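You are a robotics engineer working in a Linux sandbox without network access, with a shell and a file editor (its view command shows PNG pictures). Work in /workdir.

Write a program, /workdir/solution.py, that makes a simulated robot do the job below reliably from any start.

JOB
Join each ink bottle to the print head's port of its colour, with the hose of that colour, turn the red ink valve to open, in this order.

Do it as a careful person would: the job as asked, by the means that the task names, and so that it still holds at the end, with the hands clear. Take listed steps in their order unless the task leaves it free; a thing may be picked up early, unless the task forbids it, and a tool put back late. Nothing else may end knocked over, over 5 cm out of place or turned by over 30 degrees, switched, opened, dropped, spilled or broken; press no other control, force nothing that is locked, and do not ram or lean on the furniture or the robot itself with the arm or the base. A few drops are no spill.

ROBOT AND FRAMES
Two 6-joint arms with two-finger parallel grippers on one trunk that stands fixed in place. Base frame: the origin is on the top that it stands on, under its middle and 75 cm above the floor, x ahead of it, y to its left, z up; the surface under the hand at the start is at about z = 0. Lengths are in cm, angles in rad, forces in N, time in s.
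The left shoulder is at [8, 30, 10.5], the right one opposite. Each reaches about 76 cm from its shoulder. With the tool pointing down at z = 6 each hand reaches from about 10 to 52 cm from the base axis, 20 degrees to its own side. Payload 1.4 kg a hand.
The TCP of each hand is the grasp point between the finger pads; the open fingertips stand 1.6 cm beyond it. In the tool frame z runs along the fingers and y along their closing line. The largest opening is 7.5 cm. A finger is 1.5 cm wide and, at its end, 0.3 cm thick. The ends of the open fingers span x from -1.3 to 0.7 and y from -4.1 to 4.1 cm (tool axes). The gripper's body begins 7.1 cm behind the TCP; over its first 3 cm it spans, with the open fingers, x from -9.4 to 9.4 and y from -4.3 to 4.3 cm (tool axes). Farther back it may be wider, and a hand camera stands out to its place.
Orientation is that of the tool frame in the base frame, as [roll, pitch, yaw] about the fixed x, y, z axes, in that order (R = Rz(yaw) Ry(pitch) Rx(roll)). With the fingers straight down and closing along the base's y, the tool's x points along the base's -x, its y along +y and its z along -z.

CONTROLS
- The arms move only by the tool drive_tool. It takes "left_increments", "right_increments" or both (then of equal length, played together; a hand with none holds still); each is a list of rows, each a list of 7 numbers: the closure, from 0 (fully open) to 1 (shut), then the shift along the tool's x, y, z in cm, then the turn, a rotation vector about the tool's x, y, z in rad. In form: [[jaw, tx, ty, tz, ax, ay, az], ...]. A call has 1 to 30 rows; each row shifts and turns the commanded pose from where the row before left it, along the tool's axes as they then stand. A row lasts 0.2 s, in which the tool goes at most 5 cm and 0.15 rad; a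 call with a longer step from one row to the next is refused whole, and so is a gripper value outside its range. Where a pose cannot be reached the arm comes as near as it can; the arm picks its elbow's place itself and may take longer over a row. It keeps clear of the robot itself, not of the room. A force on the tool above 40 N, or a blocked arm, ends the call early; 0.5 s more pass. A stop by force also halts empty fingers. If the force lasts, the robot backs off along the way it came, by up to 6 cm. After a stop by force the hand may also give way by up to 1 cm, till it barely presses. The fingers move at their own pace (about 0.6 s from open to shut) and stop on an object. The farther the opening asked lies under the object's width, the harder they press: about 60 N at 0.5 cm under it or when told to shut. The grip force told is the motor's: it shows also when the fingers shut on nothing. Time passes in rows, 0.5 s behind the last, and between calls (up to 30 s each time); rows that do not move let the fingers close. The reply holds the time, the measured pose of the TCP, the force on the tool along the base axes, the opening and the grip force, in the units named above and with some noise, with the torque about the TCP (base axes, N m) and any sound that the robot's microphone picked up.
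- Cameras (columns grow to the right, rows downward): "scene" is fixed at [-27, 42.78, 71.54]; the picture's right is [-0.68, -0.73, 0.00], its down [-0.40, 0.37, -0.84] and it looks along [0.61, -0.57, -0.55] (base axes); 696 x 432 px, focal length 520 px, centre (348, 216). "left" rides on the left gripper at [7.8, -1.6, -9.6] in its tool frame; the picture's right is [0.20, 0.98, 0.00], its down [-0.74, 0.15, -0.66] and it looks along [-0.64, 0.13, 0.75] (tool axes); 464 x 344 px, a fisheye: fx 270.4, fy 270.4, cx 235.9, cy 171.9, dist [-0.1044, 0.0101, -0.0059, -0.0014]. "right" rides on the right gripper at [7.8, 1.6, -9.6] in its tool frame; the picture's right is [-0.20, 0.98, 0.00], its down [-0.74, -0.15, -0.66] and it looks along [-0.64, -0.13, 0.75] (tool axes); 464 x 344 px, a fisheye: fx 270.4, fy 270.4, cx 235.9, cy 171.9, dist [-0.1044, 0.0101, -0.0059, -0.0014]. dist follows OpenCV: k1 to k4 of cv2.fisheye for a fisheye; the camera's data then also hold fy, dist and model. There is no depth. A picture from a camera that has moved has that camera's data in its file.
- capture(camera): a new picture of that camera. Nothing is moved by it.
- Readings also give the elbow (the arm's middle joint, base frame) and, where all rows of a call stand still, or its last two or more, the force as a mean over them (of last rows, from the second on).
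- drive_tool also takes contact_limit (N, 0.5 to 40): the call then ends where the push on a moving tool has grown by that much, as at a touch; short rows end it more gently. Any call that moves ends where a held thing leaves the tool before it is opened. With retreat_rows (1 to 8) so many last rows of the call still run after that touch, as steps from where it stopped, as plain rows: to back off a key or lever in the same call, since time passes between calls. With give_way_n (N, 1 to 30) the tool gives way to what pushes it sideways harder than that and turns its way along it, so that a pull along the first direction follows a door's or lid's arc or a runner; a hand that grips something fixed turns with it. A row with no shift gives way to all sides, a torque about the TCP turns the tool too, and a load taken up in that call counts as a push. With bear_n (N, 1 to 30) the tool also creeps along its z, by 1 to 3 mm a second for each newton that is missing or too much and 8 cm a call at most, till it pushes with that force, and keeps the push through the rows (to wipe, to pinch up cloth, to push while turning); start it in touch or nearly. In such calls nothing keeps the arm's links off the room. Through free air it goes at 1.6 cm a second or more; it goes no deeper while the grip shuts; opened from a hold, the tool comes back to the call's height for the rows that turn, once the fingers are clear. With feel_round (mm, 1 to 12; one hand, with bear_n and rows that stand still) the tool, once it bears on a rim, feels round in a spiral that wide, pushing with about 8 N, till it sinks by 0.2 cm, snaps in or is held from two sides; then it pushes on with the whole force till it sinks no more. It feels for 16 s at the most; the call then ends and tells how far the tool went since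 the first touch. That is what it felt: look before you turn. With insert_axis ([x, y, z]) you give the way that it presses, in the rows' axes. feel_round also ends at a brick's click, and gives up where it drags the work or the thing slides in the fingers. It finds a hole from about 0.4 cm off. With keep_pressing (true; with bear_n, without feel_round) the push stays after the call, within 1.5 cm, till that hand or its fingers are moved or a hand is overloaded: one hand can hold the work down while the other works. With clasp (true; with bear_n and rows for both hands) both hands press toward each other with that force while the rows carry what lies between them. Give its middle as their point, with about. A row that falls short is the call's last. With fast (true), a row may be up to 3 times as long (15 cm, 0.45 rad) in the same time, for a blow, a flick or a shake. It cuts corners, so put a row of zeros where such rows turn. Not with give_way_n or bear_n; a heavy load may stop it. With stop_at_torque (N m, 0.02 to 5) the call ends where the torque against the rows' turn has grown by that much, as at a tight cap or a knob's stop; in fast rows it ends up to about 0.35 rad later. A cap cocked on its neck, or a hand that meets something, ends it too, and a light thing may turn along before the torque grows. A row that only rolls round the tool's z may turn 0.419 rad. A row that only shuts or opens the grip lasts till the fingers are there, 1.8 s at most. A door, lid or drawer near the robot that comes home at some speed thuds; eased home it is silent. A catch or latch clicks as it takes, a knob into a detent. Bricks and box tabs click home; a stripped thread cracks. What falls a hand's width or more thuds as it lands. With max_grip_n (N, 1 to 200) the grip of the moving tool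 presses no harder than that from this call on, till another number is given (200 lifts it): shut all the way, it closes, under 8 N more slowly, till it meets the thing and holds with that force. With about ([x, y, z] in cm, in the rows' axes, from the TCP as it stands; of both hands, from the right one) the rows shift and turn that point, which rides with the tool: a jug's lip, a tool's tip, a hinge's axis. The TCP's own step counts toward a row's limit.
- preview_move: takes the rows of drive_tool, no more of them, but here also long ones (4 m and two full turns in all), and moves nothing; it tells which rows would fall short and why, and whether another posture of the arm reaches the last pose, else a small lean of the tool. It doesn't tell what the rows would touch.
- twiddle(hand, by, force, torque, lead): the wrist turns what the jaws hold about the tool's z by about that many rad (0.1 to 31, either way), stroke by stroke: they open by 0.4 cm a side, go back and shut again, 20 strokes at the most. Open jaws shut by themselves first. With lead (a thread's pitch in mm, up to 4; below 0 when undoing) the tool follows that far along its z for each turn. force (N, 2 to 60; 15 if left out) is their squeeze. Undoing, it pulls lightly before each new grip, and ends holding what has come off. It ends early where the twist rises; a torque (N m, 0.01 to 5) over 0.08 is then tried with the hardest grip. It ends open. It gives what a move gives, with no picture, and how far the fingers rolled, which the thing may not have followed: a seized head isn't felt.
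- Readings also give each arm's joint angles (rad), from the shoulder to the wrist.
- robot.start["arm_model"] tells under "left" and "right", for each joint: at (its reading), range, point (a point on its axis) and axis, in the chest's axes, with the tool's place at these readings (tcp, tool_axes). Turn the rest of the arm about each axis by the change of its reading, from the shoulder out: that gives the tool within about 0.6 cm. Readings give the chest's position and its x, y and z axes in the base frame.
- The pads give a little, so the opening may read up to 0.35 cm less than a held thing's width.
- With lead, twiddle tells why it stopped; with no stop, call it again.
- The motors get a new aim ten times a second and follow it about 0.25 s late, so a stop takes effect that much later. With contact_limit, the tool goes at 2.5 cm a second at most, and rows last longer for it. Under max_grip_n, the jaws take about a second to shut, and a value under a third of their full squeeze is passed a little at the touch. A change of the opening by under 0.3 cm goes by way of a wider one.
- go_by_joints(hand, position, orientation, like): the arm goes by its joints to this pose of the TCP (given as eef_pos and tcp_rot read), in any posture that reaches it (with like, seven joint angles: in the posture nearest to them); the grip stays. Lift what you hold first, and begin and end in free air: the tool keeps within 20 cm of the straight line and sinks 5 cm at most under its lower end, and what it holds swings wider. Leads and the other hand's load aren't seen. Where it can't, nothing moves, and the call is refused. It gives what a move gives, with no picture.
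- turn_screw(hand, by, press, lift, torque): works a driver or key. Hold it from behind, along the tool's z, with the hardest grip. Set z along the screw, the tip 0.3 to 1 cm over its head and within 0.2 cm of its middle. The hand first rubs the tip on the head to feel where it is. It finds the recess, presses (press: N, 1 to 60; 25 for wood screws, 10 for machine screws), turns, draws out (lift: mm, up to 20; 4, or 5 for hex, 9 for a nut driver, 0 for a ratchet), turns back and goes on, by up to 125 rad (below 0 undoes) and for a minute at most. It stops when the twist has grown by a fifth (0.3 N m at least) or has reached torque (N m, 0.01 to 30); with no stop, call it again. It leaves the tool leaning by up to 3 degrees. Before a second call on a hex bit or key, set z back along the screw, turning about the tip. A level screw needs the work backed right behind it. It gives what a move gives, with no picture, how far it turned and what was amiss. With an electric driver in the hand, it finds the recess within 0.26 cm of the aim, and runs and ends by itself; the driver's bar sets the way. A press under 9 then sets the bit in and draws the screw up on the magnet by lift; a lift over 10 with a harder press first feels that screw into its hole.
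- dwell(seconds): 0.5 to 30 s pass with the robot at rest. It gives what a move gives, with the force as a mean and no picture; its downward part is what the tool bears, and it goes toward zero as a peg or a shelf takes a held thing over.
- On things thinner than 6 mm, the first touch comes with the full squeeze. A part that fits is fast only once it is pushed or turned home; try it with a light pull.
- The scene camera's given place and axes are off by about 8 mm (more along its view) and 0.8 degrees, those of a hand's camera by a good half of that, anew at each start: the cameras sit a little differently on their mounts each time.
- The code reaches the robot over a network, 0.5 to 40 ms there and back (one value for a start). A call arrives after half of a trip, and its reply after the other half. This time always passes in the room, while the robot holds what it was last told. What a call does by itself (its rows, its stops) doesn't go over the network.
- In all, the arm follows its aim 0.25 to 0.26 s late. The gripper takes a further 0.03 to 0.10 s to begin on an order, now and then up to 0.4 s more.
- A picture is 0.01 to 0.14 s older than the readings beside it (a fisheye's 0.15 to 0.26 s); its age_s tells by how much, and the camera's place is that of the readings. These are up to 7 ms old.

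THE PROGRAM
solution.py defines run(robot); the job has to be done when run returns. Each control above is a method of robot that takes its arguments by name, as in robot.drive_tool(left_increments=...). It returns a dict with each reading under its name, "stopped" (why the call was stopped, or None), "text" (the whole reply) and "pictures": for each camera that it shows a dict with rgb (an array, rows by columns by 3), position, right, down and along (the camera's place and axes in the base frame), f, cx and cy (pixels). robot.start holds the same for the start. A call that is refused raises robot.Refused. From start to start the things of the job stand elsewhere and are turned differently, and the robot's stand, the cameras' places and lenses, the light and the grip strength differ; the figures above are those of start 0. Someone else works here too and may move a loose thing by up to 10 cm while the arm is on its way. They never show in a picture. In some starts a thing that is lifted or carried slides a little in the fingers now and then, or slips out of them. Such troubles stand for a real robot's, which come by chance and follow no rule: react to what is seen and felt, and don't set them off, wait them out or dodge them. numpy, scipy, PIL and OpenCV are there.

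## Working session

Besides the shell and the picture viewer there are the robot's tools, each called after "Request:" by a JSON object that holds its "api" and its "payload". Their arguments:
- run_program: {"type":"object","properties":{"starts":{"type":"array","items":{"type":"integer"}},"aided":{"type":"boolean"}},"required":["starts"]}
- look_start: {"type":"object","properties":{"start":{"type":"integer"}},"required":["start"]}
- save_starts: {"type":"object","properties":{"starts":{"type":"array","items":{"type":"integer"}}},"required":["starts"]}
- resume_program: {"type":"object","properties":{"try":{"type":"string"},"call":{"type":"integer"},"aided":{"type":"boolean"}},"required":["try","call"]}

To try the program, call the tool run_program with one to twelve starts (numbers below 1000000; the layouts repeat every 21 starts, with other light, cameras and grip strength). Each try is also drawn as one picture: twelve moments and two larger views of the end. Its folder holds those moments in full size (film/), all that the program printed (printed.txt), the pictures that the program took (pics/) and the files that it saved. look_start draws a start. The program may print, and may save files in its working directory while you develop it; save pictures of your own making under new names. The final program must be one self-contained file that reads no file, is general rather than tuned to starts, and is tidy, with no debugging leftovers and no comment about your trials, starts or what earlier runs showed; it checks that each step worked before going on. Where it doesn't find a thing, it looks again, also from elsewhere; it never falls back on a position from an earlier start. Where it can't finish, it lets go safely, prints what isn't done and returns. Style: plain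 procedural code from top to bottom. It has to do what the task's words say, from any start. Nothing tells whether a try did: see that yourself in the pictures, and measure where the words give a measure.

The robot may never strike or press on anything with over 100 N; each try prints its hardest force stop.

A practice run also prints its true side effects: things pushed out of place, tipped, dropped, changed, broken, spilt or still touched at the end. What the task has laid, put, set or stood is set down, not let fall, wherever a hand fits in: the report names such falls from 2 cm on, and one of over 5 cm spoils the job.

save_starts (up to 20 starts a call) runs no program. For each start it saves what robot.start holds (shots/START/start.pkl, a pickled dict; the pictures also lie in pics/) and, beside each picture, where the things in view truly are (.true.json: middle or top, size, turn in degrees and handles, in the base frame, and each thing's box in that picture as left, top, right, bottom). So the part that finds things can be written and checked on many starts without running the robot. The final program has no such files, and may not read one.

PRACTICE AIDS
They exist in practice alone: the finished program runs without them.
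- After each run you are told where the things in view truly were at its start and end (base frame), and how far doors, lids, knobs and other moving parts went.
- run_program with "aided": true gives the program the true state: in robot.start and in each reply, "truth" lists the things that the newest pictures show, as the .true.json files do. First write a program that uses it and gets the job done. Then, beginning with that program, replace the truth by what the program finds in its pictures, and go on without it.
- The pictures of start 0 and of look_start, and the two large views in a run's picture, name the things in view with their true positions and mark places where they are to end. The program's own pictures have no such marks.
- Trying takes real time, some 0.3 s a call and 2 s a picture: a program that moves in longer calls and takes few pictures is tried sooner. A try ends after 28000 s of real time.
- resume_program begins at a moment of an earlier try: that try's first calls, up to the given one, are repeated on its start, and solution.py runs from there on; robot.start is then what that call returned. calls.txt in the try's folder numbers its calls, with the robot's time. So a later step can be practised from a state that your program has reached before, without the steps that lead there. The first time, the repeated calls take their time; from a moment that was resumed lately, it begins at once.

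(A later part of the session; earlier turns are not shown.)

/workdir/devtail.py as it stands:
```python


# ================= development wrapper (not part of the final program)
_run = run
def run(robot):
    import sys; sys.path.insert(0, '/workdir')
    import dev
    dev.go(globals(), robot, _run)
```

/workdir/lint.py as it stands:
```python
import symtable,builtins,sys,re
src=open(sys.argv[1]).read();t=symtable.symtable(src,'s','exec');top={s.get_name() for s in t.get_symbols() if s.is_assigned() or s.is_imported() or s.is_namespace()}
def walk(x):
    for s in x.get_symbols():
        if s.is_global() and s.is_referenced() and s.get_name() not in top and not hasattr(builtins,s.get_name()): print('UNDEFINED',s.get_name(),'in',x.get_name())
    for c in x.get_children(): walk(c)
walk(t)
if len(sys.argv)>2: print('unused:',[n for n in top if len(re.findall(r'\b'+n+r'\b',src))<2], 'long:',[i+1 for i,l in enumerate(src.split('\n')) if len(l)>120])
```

```bash
cd /workdir && ls && cat mk.sh && cat opts.txt && wc -l src/*.py && cat src/a_base.py
```

```text
__pycache__
ba.py
cal.pkl
core.py
dev.py
devtail.py
ed.py
evalp.py
fit0.py
lay.py
lib0.py
lint.py
mem.log
mk.sh
mkdata.py
mock.py
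mont.py
off.py
opts.txt
pics
ring0.py
runs
shots
show.py
solution.py
src
src_021
start0
summ.py
t.py
t1.py
t2.py
tips.py
tri.py
v
vis0.py
vw.py
#!/bin/bash
# dev build: keeps lines ending in "#D"; "final" strips them
cd /workdir
cat src/*.py > core.py
if [ "$1" = final ]; then grep -v '#D$' core.py > solution.py; else cat core.py devtail.py > solution.py; fi
python3 lint.py solution.py $1
dict(attempts=5,passes=2)
  493 src/a_base.py
  171 src/b_calib.py
  155 src/c_plugs.py
  207 src/d_hand.py
   68 src/e_valve.py
  151 src/z_run.py
 1245 total
"""Plug the five ink hoses into the bottle rack and the print head, then open the valve.

Lengths are in cm. Poses are 4 x 4 matrices. Headings and leans are in degrees.
"""
from itertools import combinations, permutations, product

import cv2
import numpy as np
from scipy.optimize import least_squares
from scipy.spatial.transform import Rotation

COLOURS = ("black", "blue", "pink", "yellow", "grey")
UP = np.array([0.0, 0.0, 1.0])

# The parts. A "board" is the rack or the print head: a box with a row of five ports.
BOARDS = {"print head": dict(pitch=3.8, top=10.8, setback=0.9, dark=True),
          "rack": dict(pitch=4.8, top=16.6, setback=1.7, dark=False)}
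BOARD_HEIGHT = 7.0
BOARD_DEPTH = 7.0
PORT_HEIGHT = 4.0
PLUG_RADIUS = 0.65
PLUG_HALF = 1.3
HOSE_RADIUS = 0.25
PIN_END = np.array([2.2, 0.0, 0.0])                                # from a plug's middle
HOSE_REACH = 48.0                                                  # from a port, with some slack
PADDLE_LEVELS = (4.1, 5.9)                                         # the valve's red handle
PADDLE_OFFSET = 0.4                                                # from its middle to its pivot
OPEN_TURN = -90.0

# Arcs of a plug's outline: place along it, radius, angles from its top, 1 or -1 if whiter inside or outside, weight.
OUTLINE = [(-PLUG_HALF, 0.46, np.linspace(-100, 100, 15), 1, 1.0), (-1.7, 0.42, (-100, 100), 1, 1.5),
           (-2.05, 0.38, (-100, 100), 1, 1.5), (-2.5, 0.25, np.linspace(-70, 70, 7), -1, 1.0),
           (-1.25, 0.64, np.linspace(-130, 130, 20), 0, 0.8), (1.25, 0.65, np.linspace(-40, 40, 9), 0, 1.5)]

# The robot.
JOINTS = [0, 1, 3, 4, 5, 6]
STIFFNESS = np.array([80.0, 80.0, 80.0, 10.0, 10.0, 10.0]) * 100   # N cm per rad
FRICTION = np.radians([0.3, 0.75, 0.8, 0.45, 0.4, 0.35])           # how far a joint trails its aim
AHEAD = np.array([0, 0.43, 1.31, 1.41, 1.57, 0])                   # hand straight ahead, fingers down
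FINGERTIP = np.array([0.3, 0.0, 1.6])                              # rear corner, tool frame
FULL_OPENING = 7.5
GRASP_OPENING = 2.5
LEAST_LEAN = 34.0                                                  # keeps the gripper off the bottles
LEAN = 38.0
VALVE_LEAN = 25.0

# Ways to grasp a plug: turn from its heading, lean, how far behind its middle. The first two are fit for plugging in.
GRASPS = [(0, LEAN, 0.4), (0, LEAN, 0.9), (0, 10, -0.3), (0, -20, 0.4), (180, 10, 0), (180, LEAN, 0), (0, 20, 3.5),
          (0, LEAN, 4.2)]
# Ways to fit the fingers beside it: their lean to the side, and how much wider they open than what they grasp.
TUCKS = [(side, slack) for sides in ((0, 10, -10, 20, -20), (30, -30)) for slack in (1.2, 0.6) for side in sides]
# Where the pin is aimed, from the port's middle, and the steps (depth, force in N) that push it in and free it.
PORT_TRIES = [(0, 0, 0.05), (0, 0, 0.27), (0, 0, -0.17)]
ENTER = [(-0.45, 0), (-0.3, 0), (-0.15, 0), (0, 0), (0.12, 0), (0.25, 0), (0.38, 0)]
PUSH = [(0.43, 2), (0.48, 5), (0.53, 8), (0.6, 11), (0.7, 14), (0.8, 17), (0.9, 18), (0.9, 18), (0.9, 18), (0.9, 12),
        (0.9, 6), (0.9, 2)]
PULL = [(0, 0), (-0.5, 0), (-1, 0), (-1.5, 0), (-2, 0)]

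# Fingertip places from which a board is studied: back, left, up, heading, lean, side.
STATIONS = [(11, 0, 10, 0, 40, 0), (11, 5, 7, 55, 30, 0), (9, 0, 7, 0, 36, 22), (5, 0, 4, 0, 36, 0),
            (9, 0, 7, 0, 36, -22), (11, -5, 7, -55, 30, 0), (14, 0, 5, 0, 10, 0)]


DEV = {}; LOG = print; TRUTH = NOTE = lambda *a, **k: None #D
class Trouble(Exception):
    """A step did not work."""


# ---------------------------------------------------------------- geometry

def unit(v):
    return v / np.linalg.norm(v, axis=-1, keepdims=True)


def turn(vector):
    """Rotation matrix of a rotation vector."""
    return cv2.Rodrigues(np.asarray(vector, float))[0]


def turn_vector(matrix):
    return Rotation.from_matrix(matrix).as_rotvec()


def pose(rotation, position):
    result = np.eye(4)
    result[:3, :3], result[:3, 3] = rotation, position
    return result


def to_world(frame, points):
    return points @ frame[:3, :3].T + frame[:3, 3]


def to_local(frame, points):
    return (points - frame[:3, 3]) @ frame[:3, :3]


def shifted(frame, shift):
    return pose(frame[:3, :3], frame[:3, 3] + shift)


def direction(heading):
    angle = np.radians(heading)
    return np.stack([np.cos(angle), np.sin(angle), 0 * angle], -1)


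def heading_of(vector):
    return np.degrees(np.arctan2(vector[1], vector[0]))


def level_frame(origin, heading):
    return pose(turn(np.radians(heading) * UP), origin)


def grid(*axes):
    """Every combination of the given values, one to a row."""
    return np.stack(np.meshgrid(*axes, indexing="ij"), -1).reshape(-1, len(axes))


def block(foot, half_x, half_y, height, heading=0.0):
    """A box is a frame with its lowest and its highest corner in that frame."""
    return level_frame(foot, heading), np.array([-half_x, -half_y, 0]), np.array([half_x, half_y, height])


def hand_pose(tip, heading, lean=LEAN, side=0.0):
    """Tool pose with the fingertips at tip. They point forward by lean and to the left by side."""
    rotation = Rotation.from_euler("ZXY", [heading, side, -lean], degrees=True).as_matrix() * [-1, 1, -1]
    return pose(rotation, np.asarray(tip, float) - rotation @ FINGERTIP)


# ---------------------------------------------------------------- arm

def make_arm(robot, hand):
    """An arm's model and state. errors: 6 joint offsets, the foot's play, height and 2 tilts, 6 of the camera mount."""
    model = robot.start["arm_model"][hand]
    chest = pose(np.array(robot.start["chest axes"]).T, robot.start["chest position"])
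    arm = dict(robot=robot, hand=hand, reply=robot.start, opening=FULL_OPENING, aim=None,
               at=np.array(model["at"])[JOINTS], range=np.array(model["range"])[JOINTS],
               points=to_world(chest, np.array(model["point"])[JOINTS]),
               axes=unit(np.array(model["axis"])[JOINTS] @ chest[:3, :3].T),
               home=chest @ pose(turn(turn_vector(np.array(model["tool_axes"]).T)), model["tcp"]),
               errors=np.zeros(16), way=np.ones(6), lead=np.array([-FRICTION, FRICTION]),
               tip_sightings=[], ring_sightings=[], touches=[])
    arm["foot"] = arm["points"][0] * [1, 1, 0]
    arm["boxes"] = robot_boxes(arm)
    return arm


def robot_boxes(arm):
    """The trunk and the arms' feet. They stand where the readings are true for a hand held straight ahead."""
    middle = (tool_at(arm, AHEAD + arm["errors"][:6]) - forward(arm, AHEAD)[0])[:3, 3] * [1, 1, 0]
    boxes = [block(middle, 5, 5, 4), block(middle, 3.5, 3.5, 40)]
    for foot in (arm["foot"], middle + arm["foot"] * [1, -1, 1]):
        boxes += [block(foot - [0.9, 0, 0], 3.5, 10, 1), block(foot, 3.8, 3.8, 12)]
    return boxes


def forward(arm, joints):
    """Tool pose, joint axes and joint points at these joint angles."""
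    frame, axes, points = np.eye(4), [], []
    for axis, point, angle in zip(arm["axes"], arm["points"], joints - arm["at"]):
        axes.append(frame[:3, :3] @ axis)
        points.append(to_world(frame, point))
        rotation = turn(axis * angle)
        frame = frame @ pose(rotation, point - rotation @ point)
    return frame @ arm["home"], np.array(axes), np.array(points)


def stance(arm, errors):
    """How the whole arm is raised and tilted about its foot."""
    rotation = turn([errors[8], errors[9], 0])
    return pose(rotation, arm["foot"] - rotation @ arm["foot"] + errors[7] * UP)


def tool_at(arm, joints):
    return stance(arm, arm["errors"]) @ forward(arm, joints)[0]


def solve(arm, goal, seed=None):
    """True joint angles that put the tool at goal, or None."""
    goal = np.linalg.inv(stance(arm, arm["errors"])) @ goal
    if seed is None:
        bearing = heading_of(to_world(goal, np.array([-4.4, 0, -16.0])) - arm["foot"])
        roll = (heading_of(goal[:3, 1]) - bearing + 90) % 360 - 180
        seed = np.array([np.radians(bearing), 0.3, 1.6, 1.0, 1.57, -np.radians(roll)])
        seed[[0, 5]] *= np.sign(arm["axes"][0, 2])
    joints = seed
    for _ in range(30):
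        tool, axes, points = forward(arm, joints)
        miss = np.r_[goal[:3, 3] - tool[:3, 3], 20 * turn_vector(goal[:3, :3] @ tool[:3, :3].T)]
        if np.linalg.norm(miss) < 0.005:
            return joints
        jacobian = np.vstack([np.cross(axes, tool[:3, 3] - points).T, 20 * axes.T])
        step = np.linalg.solve(jacobian.T @ jacobian + 0.5 * np.eye(6), jacobian.T @ miss)
        joints = joints + step * min(1, 0.4 / np.abs(step).max())
        joints = np.clip(joints, *(arm["range"] + [0.05, -0.05] + arm["errors"][:6, None]).T)
    return None


def reading(arm, name):
    return np.array(arm["reply"][arm["hand"] + "_" + name], float)


def read_pose(arm):
    return pose(Rotation.from_euler("xyz", reading(arm, "tcp_rot")).as_matrix(), reading(arm, "eef_pos"))


def joint_errors(errors, way):
    """True joint angles less the motors' readings."""
    return errors[:6] - np.eye(6)[0] * errors[6] * way[0]


def true_joints(arm):
    return reading(arm, "joint angles")[JOINTS] + joint_errors(arm["errors"], arm["way"])


def tool_now(arm):
    return tool_at(arm, true_joints(arm))


def posture(arm):
    return dict(joints=reading(arm, "joint angles")[JOINTS], way=arm["way"])


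def tool_in(arm, noted, errors):
    """True tool pose in a noted posture, given the arm's errors."""
    return stance(arm, errors) @ forward(arm, noted["joints"] + joint_errors(errors, noted["way"]))[0]


def send(arm, aims):
    """Drive the commanded pose through aims. A stop leaves the commanded pose unknown."""
    rows, last = [], read_pose(arm) if arm["aim"] is None else arm["aim"]
    for aim in aims:
        shift, spin = to_local(last, aim[:3, 3]), turn_vector(last[:3, :3].T @ aim[:3, :3])
        parts = 1 + int(max(np.linalg.norm(shift) / 4.8, np.linalg.norm(spin) / 0.145))
        for part in range(parts):
            step = np.r_[shift @ turn(spin * part / parts), spin] / parts
            rows.append([1 - arm["opening"] / FULL_OPENING] + step.tolist())
        last = aim
    known, arm["aim"] = arm["aim"] is not None, None
    for first in range(0, len(rows), 30):
        arm["reply"] = arm["robot"].drive_tool(**{arm["hand"] + "_increments": rows[first:first + 30]})
        if arm["reply"]["stopped"] or "out of reach" in arm["reply"]["text"]:
            raise Trouble(arm["reply"]["stopped"] or "a pose was out of reach")
    arm["aim"] = last if known else None


def anchor(arm):
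    """In free air, make the commanded pose known by giving it outright."""
    aim = read_pose(arm)
    arm["reply"] = arm["robot"].go_by_joints(hand=arm["hand"], position=reading(arm, "eef_pos").tolist(),
                                             orientation=reading(arm, "tcp_rot").tolist(),
                                             like=reading(arm, "joint angles").tolist())
    arm["aim"] = aim


def follow(arm, path, forces=None, at=FINGERTIP, rest=1):
    """Follow true joint angles, a row each, leading each joint by its friction.

    With forces (N, one for each row) the aims lie so far beyond that the tool point at pushes with them.
    Without, the path is in free air, and where the joints come to rest corrects their leads.
    """
    mark, run, aims = true_joints(arm), np.zeros(6), []
    for row, joints in enumerate(path):
        moving = np.abs(joints - mark) > 0.003
        way = np.where(moving, np.sign(joints - mark), arm["way"])
        run = run * (way == arm["way"]) + moving * np.abs(joints - mark)
        mark, arm["way"] = np.where(moving, joints, mark), way
        aim = joints - joint_errors(arm["errors"], way) + np.where(way > 0, arm["lead"][1], arm["lead"][0])
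        if forces is not None:
            tool, axes, points = forward(arm, joints)
            aim = aim + np.cross(axes, to_world(tool, at) - points) @ forces[row] / STIFFNESS
        aims.append(forward(arm, aim)[0])
    send(arm, aims + aims[-1:] * rest)
    if forces is None:
        short = np.clip(path[-1] - true_joints(arm), -0.008, 0.008) * (run > 0.02)
        arm["lead"][(arm["way"] > 0).astype(int), range(6)] += 0.5 * short
        arm["lead"] = np.clip(arm["lead"], [-2.5 * FRICTION, 0 * FRICTION], [0 * FRICTION, 2.5 * FRICTION])


def set_opening(arm, opening):
    arm["opening"] = opening
    send(arm, [read_pose(arm) if arm["aim"] is None else arm["aim"]] * 2)


def eased(rows):
    return (1 - np.cos(np.pi * np.arange(1, rows + 1) / rows)) / 2


def line(arm, goal, start=None, pace=None):
    """Joint path that takes the tool straight to goal. It is eased unless pace (cm a row) is given."""
    joints = true_joints(arm) if start is None else start
    first = tool_at(arm, joints)
    shift, spin = goal[:3, 3] - first[:3, 3], turn_vector(goal[:3, :3] @ first[:3, :3].T)
    rows = 1 + int(max(np.linalg.norm(shift) / (pace or 2.0), np.linalg.norm(spin) / 0.085))
    path = []
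    for part in np.arange(1, rows + 1) / rows if pace else eased(rows + 2):
        joints = solve(arm, pose(turn(spin * part) @ first[:3, :3], first[:3, 3] + shift * part), joints)
        if joints is None:
            raise Trouble("a straight move was out of reach")
        path.append(joints)
    return path


def swing(arm, start, end):
    """Eased path that is straight in the joint angles."""
    first, last = forward(arm, start)[0], forward(arm, end)[0]
    rows = max(np.linalg.norm(last[:3, 3] - first[:3, 3]) / 2.5, np.abs(end - start).max() / 0.1)
    return [start + (end - start) * part for part in eased(3 + int(rows))]


def move(arm, goal, pace=None, touching=False):
    path = line(arm, goal, pace=pace)
    follow(arm, path, np.zeros((len(path), 3)) if touching else None, rest=1 + touching)


def finger_points(opening, side):
    """Points on one finger's outline, tool frame."""
    levels = [-6.6, -2.4, 1.6]
    return np.array([[np.interp(z, levels, edge), side * (opening / 2 + np.interp(z, levels, thick)), z]
                     for z in np.linspace(-6.6, 1.6, 7)
                     for edge in np.linspace([-8.5, -4.0, -0.3], [0.8, 1.2, 0.3], 5)
                     for thick in ([0, 0, 0], [2.5, 0.9, 0.25])])


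def hand_points(arm, opening):
    """Points on the fingers, the gripper's body and the camera, tool frame."""
    camera = [7.8, 1.6 if arm["hand"] == "right" else -1.6, -9.6]
    return np.vstack([finger_points(opening, 1), finger_points(opening, -1),
                      grid(np.linspace(-9.4, 0.6, 5), np.linspace(-4.5, 4.5, 5), [-7.1, -8.6]),
                      grid([-7.2, -4.4, -1.6], [-2.8, 0, 2.8], [-11, -14, -17]),
                      grid(*[[-1.5, 0, 1.5]] * 3) + camera])


def clearance(arm, path, opening=GRASP_OPENING):
    """Least distance of the hand and the wrist motor from the known boxes along a joint path."""
    body, points = hand_points(arm, opening), []
    for joints in path:
        tool, axes, pivots = forward(arm, joints)
        points += [to_world(tool, body), pivots[4] + 2.5 * axes[4] + grid(*[[-2.7, 2.7]] * 3)]
    points, least = to_world(stance(arm, arm["errors"]), np.vstack(points)), np.inf
    for frame, low, high in arm["boxes"]:
        local = to_local(frame, points)
        least = min(least, np.maximum(low - local, local - high).max(1).min())
    return least


def can_take(arm, goals, room, opening=GRASP_OPENING):
    """Whether the tool can take these poses with so much room to the boxes, and clear of the robot itself."""
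    path = [solve(arm, goal) for goal in goals]
    if any(joints is None for joints in path) or clearance(arm, path, opening) < room:
        return False
    path = list(np.linspace(true_joints(arm), path[0], 6)[1:]) + path[1:]
    aims = [arm["aim"]] + [forward(arm, joints - arm["errors"][:6])[0] for joints in path]
    rows = [np.r_[0.5, to_local(last, aim[:3, 3]), turn_vector(last[:3, :3].T @ aim[:3, :3])].tolist()
            for last, aim in zip(aims, aims[1:])]
    text = arm["robot"].preview_move(**{arm["hand"] + "_increments": rows})["text"]
    if "fall short" in text: LOG('preview', text[:400].replace('\n', ' ')) #D
    return "fall short" not in text


def travel(arm, goal):
    """Take the empty hand to goal, by way of a raised, drawn-in posture where something is in the way."""
    start, end = true_joints(arm), solve(arm, goal)
    if end is None:
        raise Trouble("a place was out of reach")
    raised = [np.r_[joints[0], 0.0, 1.65, 1.2, joints[4:]] for joints in (start, end)]
    floor = min(tool_at(arm, start)[2, 3], goal[2, 3], 8.0) - 0.5
    for stops in ([start, end], [start, raised[1], end], [start, raised[0], end], [start, *raised, end]):
        path = [joints for a, b in zip(stops, stops[1:]) for joints in swing(arm, a, b)]
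        room = min(1.5, clearance(arm, [start, end]) - 0.2)
        if clearance(arm, path) >= room and min(tool_at(arm, joints)[2, 3] for joints in path) > floor:
            break
    follow(arm, path, rest=2)


def park(arm):
    bearing = np.copysign(30, arm["foot"][1])
    travel(arm, hand_pose(arm["foot"] + 24 * direction(bearing) + 17 * UP, bearing, 32))


# ---------------------------------------------------------------- pictures

def placed(arm, view, errors):
    """A view with the true poses of the tool and the camera, given the arm's errors."""
    tool = tool_in(arm, view, errors)
    return dict(view, tool=tool, camera=tool @ view["mount"] @ pose(turn(errors[13:]), errors[10:13]))


def ramp(values, low, high):
    return np.clip((values - low) / (high - low), 0, 1)


def colour_maps(rgb):
    """How much each pixel looks like each colour, judged against the table top around it."""
    logs = np.log(cv2.GaussianBlur(rgb, (0, 0), 0.7) + 6)
    upper = logs[:150:2, 70:-70:2].reshape(-1, 3)
    warmth = upper[:, 0] - upper[:, 2]
    logs -= np.median(upper[np.abs(warmth - np.percentile(warmth, 88)) < 0.2], axis=0)
    table = (np.ptp(logs, axis=2) < 0.16) & (np.abs(logs[..., 1]) < 0.55)
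    local = cv2.GaussianBlur(np.dstack([logs * table[..., None], table]), (0, 0), 14)
    logs -= local[..., :3] / (local[..., 3:] + 0.03)
    red, blue, light = logs[..., 0] - logs[..., 1], logs[..., 2] - logs[..., 1], logs[..., 1]
    maps = dict(pink=ramp(red, 0.05, 0.45) * ramp(blue, 0.2, 0.5),
                red=ramp(red, 0.25, 0.6) * ramp(blue, 0.55, 0.4),
                blue=ramp(blue - red, 0.7, 1.05),
                yellow=ramp(blue - 0.5 * np.maximum(light - 0.15, 0), -0.15, -0.5) * ramp(light, -0.4, -0.1),
                light=light)
    maps["cool"] = ramp(blue - red - 0.5 * np.minimum(light + 0.25, 0), 0.18, 0.42) \
        * (1 - maps["blue"]) * ramp(red, 0.15, 0.03)
    maps["plain"] = maps["cool"] * (1 - cv2.dilate(ramp(blue - red, 0.7, 0.9), np.ones((5, 5))))
    maps["black"] = maps["plain"] * ramp(light, -0.15, -0.45)
    maps["grey"] = maps["plain"] - maps["black"]
    maps["any"] = np.minimum(maps["pink"] + maps["blue"] + maps["yellow"] + maps["cool"], 1)
    return maps


def look(arm):
    """A picture from the hand's camera with all that is known about it."""
    picture = arm["robot"].capture(camera=arm["hand"])["pictures"][arm["hand"]]
    axes = np.array([picture["right"], picture["down"], picture["along"]]).T
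    view, rgb = posture(arm), np.asarray(picture["rgb"], np.float32)
    mount = np.linalg.inv(forward(arm, view["joints"])[0]) @ pose(turn(turn_vector(axes)), picture["position"])
    view.update(opening=float(reading(arm, "grip_width")), rgb=rgb, mount=mount,
                focal=np.array([picture["f"], picture["fy"]]), centre=np.array([picture["cx"], picture["cy"]]),
                lens=np.r_[np.array(picture["dist"])[::-1], 1.0], maps=colour_maps(rgb))
    return placed(arm, view, arm["errors"])


def look_from(arm, tip, heading, lean, side=0.0):
    """A view with the fingertips at tip. The fingers lean farther outward where the arm's reach calls for it."""
    goal, hinge = hand_pose(np.zeros(3), heading, lean, side), unit(np.cross(tip - arm["foot"], UP))
    goals = [pose(turn(angle * hinge), tip) @ goal for angle in np.arange(0, 0.5, 0.08)]
    travel(arm, next((goal for goal in goals if solve(arm, goal) is not None), goals[0]))
    return look(arm)


def slim(view):
    """What is worth keeping of a view."""
    return dict(view, rgb=None, maps=dict(red=view["maps"]["red"]))


def project(view, points, camera=None):
    local = to_local(view["camera"] if camera is None else camera, points)
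    radius = np.hypot(local[..., 0], local[..., 1]) + 1e-9
    angle = np.minimum(np.arctan2(radius, local[..., 2]), 1.3)
    return local[..., :2] * (angle * np.polyval(view["lens"], angle ** 2) / radius)[..., None] * view["focal"] \
        + view["centre"]


def rays_through(view, pixels):
    flat = (np.asarray(pixels, float) - view["centre"]) / view["focal"]
    angle = radius = np.linalg.norm(flat, axis=-1, keepdims=True) + 1e-9
    for _ in range(12):
        angle = radius / np.polyval(view["lens"], np.minimum(angle ** 2, 1.6))
    return np.concatenate([flat * np.sin(angle) / radius, np.cos(angle)], -1) @ view["camera"][:3, :3].T


def on_level(view, pixels, height):
    """Where the rays through pixels meet a level plane."""
    eye, rays = view["camera"][:3, 3], rays_through(view, pixels)
    return eye + rays * (height - eye[2]) / np.minimum(rays[..., 2:], -0.02)


def pixel_values(image, pixels):
    """The image at any array of pixel positions; 0 outside."""
    flat = pixels.reshape(-1, 2).astype(np.float32)
    sheet = np.resize(flat, (len(flat) // 1000 + 1, 1000, 2))
    values = cv2.remap(image, sheet, None, cv2.INTER_LINEAR).reshape(-1, *image.shape[2:])
    return values[:len(flat)].reshape(pixels.shape[:-1] + image.shape[2:])


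def sample(view, image, points):
    return pixel_values(image, project(view, points))


def open_mask(view, boxes=()):
    """1 where the picture shows neither the lens's rim, the gripper nor one of the boxes."""
    mask = np.zeros(view["maps"]["red"].shape, np.uint8)
    cv2.circle(mask, view["centre"].astype(int).tolist(), 246, 1, -1)
    shapes = [to_world(view["tool"], part) for side in (1, -1)
              for finger in [finger_points(view["opening"], side)] for part in (finger[:40], finger[30:])]
    shapes.append(to_world(view["tool"], grid([-5, 0.7], [-4.8, 0, 4.8], [-6.6, -9])))
    for frame, low, high in boxes:
        step = (high - low) * np.eye(3)[(high - low).argmax()] / 8
        shapes += [to_world(frame, grid(*zip(low, high - 7 * step)) + piece * step) for piece in range(8)]
    for shape in shapes:
        pixels = project(view, shape)
        if np.linalg.norm(pixels - view["centre"], axis=1).min() < 280:
            cv2.fillConvexPoly(mask, cv2.convexHull(pixels.round().astype(np.int32)), 0)
    return cv2.erode(mask, np.ones((5, 5), np.uint8), borderValue=0).astype(np.float32)
```

```bash
cd /workdir && cat src/c_plugs.py
```

```text
# ---------------------------------------------------------------- plugs on the table

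def plug_signs(view, tint, middles, headings):
    """How well each sign of a plug shows, for plugs supposed at middles with these headings."""
    axes, sights = direction(headings), unit(view["camera"][:3, 3] - middles)
    sides = unit(np.cross(sights, axes))
    frames = np.stack([axes, sides, np.cross(axes, sides)], 1)
    facing = np.sign((axes * sights).sum(1))[:, None, None]

    def seen(name, along, across, radius=0.0, flip=1):
        points = grid(along, across, [0.0])
        points = points + np.sqrt(np.maximum(radius ** 2 - points[:, 1:2] ** 2, 0)) * UP * flip
        return sample(view, view["maps"][name], middles[:, None] + points @ frames)

    body = np.linspace(-1.1, 1.1, 6), [-0.5, -0.25, 0, 0.25, 0.5], PLUG_RADIUS
    collar = [-1.6, -1.85, -2.1], [-0.15, 0.15], 0.4
    signs = dict(body=seen(tint, *body).mean(1), light=np.median(seen("light", *body), axis=1),
                 flanks=seen(tint, body[0], [-0.85, 0.85]).mean(1),
                 front=seen(tint, [1.55, 1.8], [-0.5, 0.5], PLUG_RADIUS, -facing).mean(1),
                 hose=seen(tint, [-2.7, -3.1, -3.5, -3.9], [0]).mean(1),
                 verges=seen(tint, [-2.6, -3.1, -3.6], [-0.6, 0.6]).mean(1))
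    whiteness = seen("light", *collar) - np.maximum(signs["light"][:, None], 0) * (tint == "plain")
    signs["collar"] = (seen("cool", *collar) * ramp(whiteness, 0.05, 0.3)).mean(1)
    signs["light"] -= 0.5 * seen("light", *collar).mean(1)
    signs["score"] = 0.45 * signs["body"] + 0.3 * signs["collar"] + 0.25 * signs["hose"] \
        - 0.3 * signs["flanks"] - 0.1 * signs["front"] - 0.15 * signs["verges"]
    return signs


def find_plugs(view, boxes, height=PLUG_RADIUS):
    """The plugs that lie level at this height in a view."""
    shown, plugs = open_mask(view, boxes), []
    for tint in ("pink", "blue", "yellow", "plain"):
        blobs = cv2.morphologyEx(view["maps"][tint] * shown, cv2.MORPH_CLOSE, np.ones((3, 3))) > 0.45
        depth = cv2.distanceTransform(blobs.astype(np.uint8), cv2.DIST_L2, 5)
        rows, columns = np.nonzero((depth > 2) & (depth == cv2.dilate(depth, np.ones((5, 5)))))
        spots = on_level(view, np.c_[columns, rows], height)
        ranges = np.linalg.norm(spots - view["camera"][:3, 3], axis=1)
        radii, tried = depth[rows, columns] * ranges / view["focal"][0], []
        for spot in spots[(radii > 0.42) & (radii < 1.6) & (ranges < 10 + 1.3 * view["camera"][2, 3])]:
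            if any(np.linalg.norm(spot - other) < 0.7 for other in tried):
                continue
            tried.append(spot)
            best = np.r_[spot, 0]
            for step, turns in ((0.4, np.arange(0, 360, 10)), (0.15, np.arange(-12, 13, 4)), (0.06, np.arange(-3, 4))):
                trials = best + grid(*[step * np.arange(-2, 3)] * 2, [0], turns)
                signs = plug_signs(view, tint, trials[:, :3], trials[:, 3])
                best = trials[signs["score"].argmax()]
            plug = {name: values[signs["score"].argmax()] for name, values in signs.items()}
            axes = direction(best[3] + np.array([0, 90]))
            outline = best[:3] + grid([-2.5, 0, 1.3], [-0.3, 0.3]) @ axes
            if plug["score"] > 0.6 and plug["body"] > 0.55 and sample(view, shown, outline).mean() > 0.8:
                plug.update(at=best[:3], heading=best[3], range=np.linalg.norm(best[:3] - view["camera"][:3, 3]),
                            colour=tint if tint != "plain" else "black" if plug["light"] < -0.45 else "grey")
                beside = best[:3] + grid(np.linspace(-1, 1, 6), [-1.5, -1.25, -1, 1, 1.25, 1.5]) @ axes - 0.3 * UP
                plug["crowding"] = sample(view, view["maps"]["any"] * shown, beside).mean()
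                plugs.append(plug)
    return distinct(plugs)


def distinct(plugs):
    """The best sighting of each plug, best first."""
    kept = []
    for plug in sorted(plugs, key=lambda plug: 0.004 * plug["range"] - plug["score"]):
        spine = [other["at"] - back * direction(other["heading"]) for other in kept for back in (0, 1, 2)]
        twins = [other["at"] for other in kept if other["colour"] == plug["colour"]]
        if all(np.linalg.norm(plug["at"] - point) > gap for points, gap in ((spine, 0.9), (twins, 4)) for point in points):
            kept.append(plug)
    return kept


def survey(arm, bearings, reach=30):
    """Views straight down on the table, on an arc round the arm's foot."""
    arm["opening"], now = FULL_OPENING, heading_of(tool_now(arm)[:3, 3] - arm["foot"])
    return [look_from(arm, arm["foot"] + reach * direction(bearing) + 18 * UP, bearing - 90, -25, 20)
            for bearing in sorted(bearings, reverse=bool(now > np.mean(bearings)))]


def free_spots(arm, views, near, heading, width):
    """Spots round near, nearest first, where the views show a bare strip of table, so wide to each side."""
    spots = near * [1, 1, 0] + grid(np.arange(-12, 13), np.arange(-12, 13), [0])
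    area = to_world(level_frame(0.3 * UP, heading), grid(np.arange(-3, 3.6, 0.4), np.linspace(-width, width, 15), [0]))
    taken, seen = 0, 0
    for view in views:
        shown = open_mask(view, arm["boxes"])
        values = sample(view, np.dstack([view["maps"]["any"] * shown, shown]), spots[:, None] + area)
        taken, seen = np.maximum(taken, values[..., 0].mean(1)), np.maximum(seen, values[..., 1])
    costs = np.linalg.norm(spots - near, axis=1) + 600 * np.maximum(taken - 0.005, 0) + 60 * (1 - seen.mean(1))
    return spots[np.argsort(costs)]


def feel_table(arm, boards):
    """Touch bare spots of the table, so that the calibration knows how it lies."""
    views = survey(arm, range(-70, 71, 28))
    arm["opening"] = 0.0
    for reach, bearing in ((25, -62), (37, -42), (40, 55), (28, 68)):
        heading = np.copysign(80, bearing)
        for spot in free_spots(arm, views, arm["foot"] + reach * direction(bearing), heading, 1.3)[:30]:
            above = hand_pose(spot + 2 * UP, heading)
            if can_take(arm, [above, shifted(above, -3 * UP)], 1.5):
                travel(arm, above)
                move(arm, shifted(above, -2.7 * UP), pace=0.27, touching=True)
                arm["touches"].append(posture(arm))
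                LOG('touch', spot, to_world(tool_now(arm), FINGERTIP), reading(arm, 'ft_force')) #D
                move(arm, shifted(above, 4 * UP))
                break
    calibrate(arm, boards)


def search(arm, board, attempt):
    """The loose plugs that a board still lacks, each with a cost, and the views. Later attempts look wider."""
    bearings = np.arange(70 - 7 * (attempt % 3), -75 if attempt else 10, -25)
    views = survey(arm, board["side"] * bearings, (30, 35, 25)[attempt % 3])
    plugs = [plug for view in views for plug in find_plugs(view, arm["boxes"])
             if plug["at"][0] > 3 and np.linalg.norm(plug["at"] - arm["foot"]) < 60]
    for plug in plugs:
        plug["astray"] = max(-15 - board["side"] * (plug["at"][1] - board["place"][1]), 0)
        plug["cost"] = -plug["at"][0] + 40 * plug["crowding"] + 200 * max(0.85 - plug["score"], 0) + 4 * plug["astray"]
    plugs = [plug for plug in distinct(plugs) if plug["colour"] not in board["joined"]
             and (attempt or plug["score"] > 0.75) and (attempt > 5 or plug["astray"] <= 3 * attempt)]
    LOG('seen', [(p['colour'], p['at'][:2].round().tolist(), int(p['heading']), round(float(p['score']), 2), round(float(p['crowding']), 2)) for p in sorted(plugs, key=lambda plug: plug["cost"])]) #D
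    return plugs, views


def collar_shift(view, port, colour):
    """How far the white collar of the plug in a port shows from where it does when home; nan if there is none."""
    white = np.log(cv2.GaussianBlur(view["rgb"], (0, 0), 0.6).min(2) + 6)
    trials = grid(np.arange(-1.3, 0.7, 0.03), np.arange(-0.9, 0.9, 0.03), [0])
    collar, *around = [sample(view, white, to_world(port, trials[:, None] + grid(along, across, [0.1]))).mean(1)
                       for along, across in ((np.linspace(-3.4, -2.4, 6), [-0.2, 0, 0.2]),
                                             ([-3.8, -4], [-0.1, 0.1]), ([-2, -1.8], [-0.2, 0.2]),
                                             ([-3.5, -3.2, -2.9], [-0.6]), ([-3.5, -3.2, -2.9], [0.6]))]
    contrasts = np.maximum(collar - around, 0)
    best = np.sqrt(contrasts).mean(0).argmax()
    tint = view["maps"]["plain" if colour in ("black", "grey") else colour]
    hose = sample(view, tint, to_world(port, trials[best] + grid([-3.8, -4, -4.2, -4.4], [0], [0]))).mean()
    DEV.setdefault('col', []).append('%.2f/%.2f/%.2f' % (contrasts[:, best].min(), contrasts[:, best].mean(), hose)) #D
    plain_to_see = contrasts[:, best].min() > 0.1 and contrasts[:, best].mean() > 0.35 and hose > 0.5
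    return trials[best, :2] if plain_to_see else [np.nan] * 2


def look_over(arm, board):
    """See which ports of a board have a plug. Gives how far each of these plugs is from home."""
    arm["opening"], shifts = FULL_OPENING, []
    for left in (4, -4):
        view = look_from(arm, to_world(board_frame(board["place"]), np.array([-5, left, 12.5])), board["place"][2], 18)
        shift = np.ma.masked_invalid([collar_shift(view, port_frame(board, colour), colour) for colour in COLOURS])
        shifts.append(shift - np.ma.median(shift, axis=0).clip([-0.15, -0.2], [0.5, 0.2]))
        LOG('collars', board['name'], shift.filled(np.nan).ravel(), *DEV.pop('col')) #D
    gaps = np.hypot(*(np.ma.mean(shifts, axis=0).filled(np.nan) * [1, 0.6]).T)
    gaps = {colour: gap for colour, gap in zip(COLOURS, gaps) if np.isfinite(gap)}
    LOG('check', board['name'], {c: round(float(g), 2) for c, g in gaps.items()}) #D
    board["joined"] = set(gaps)
    return gaps
```

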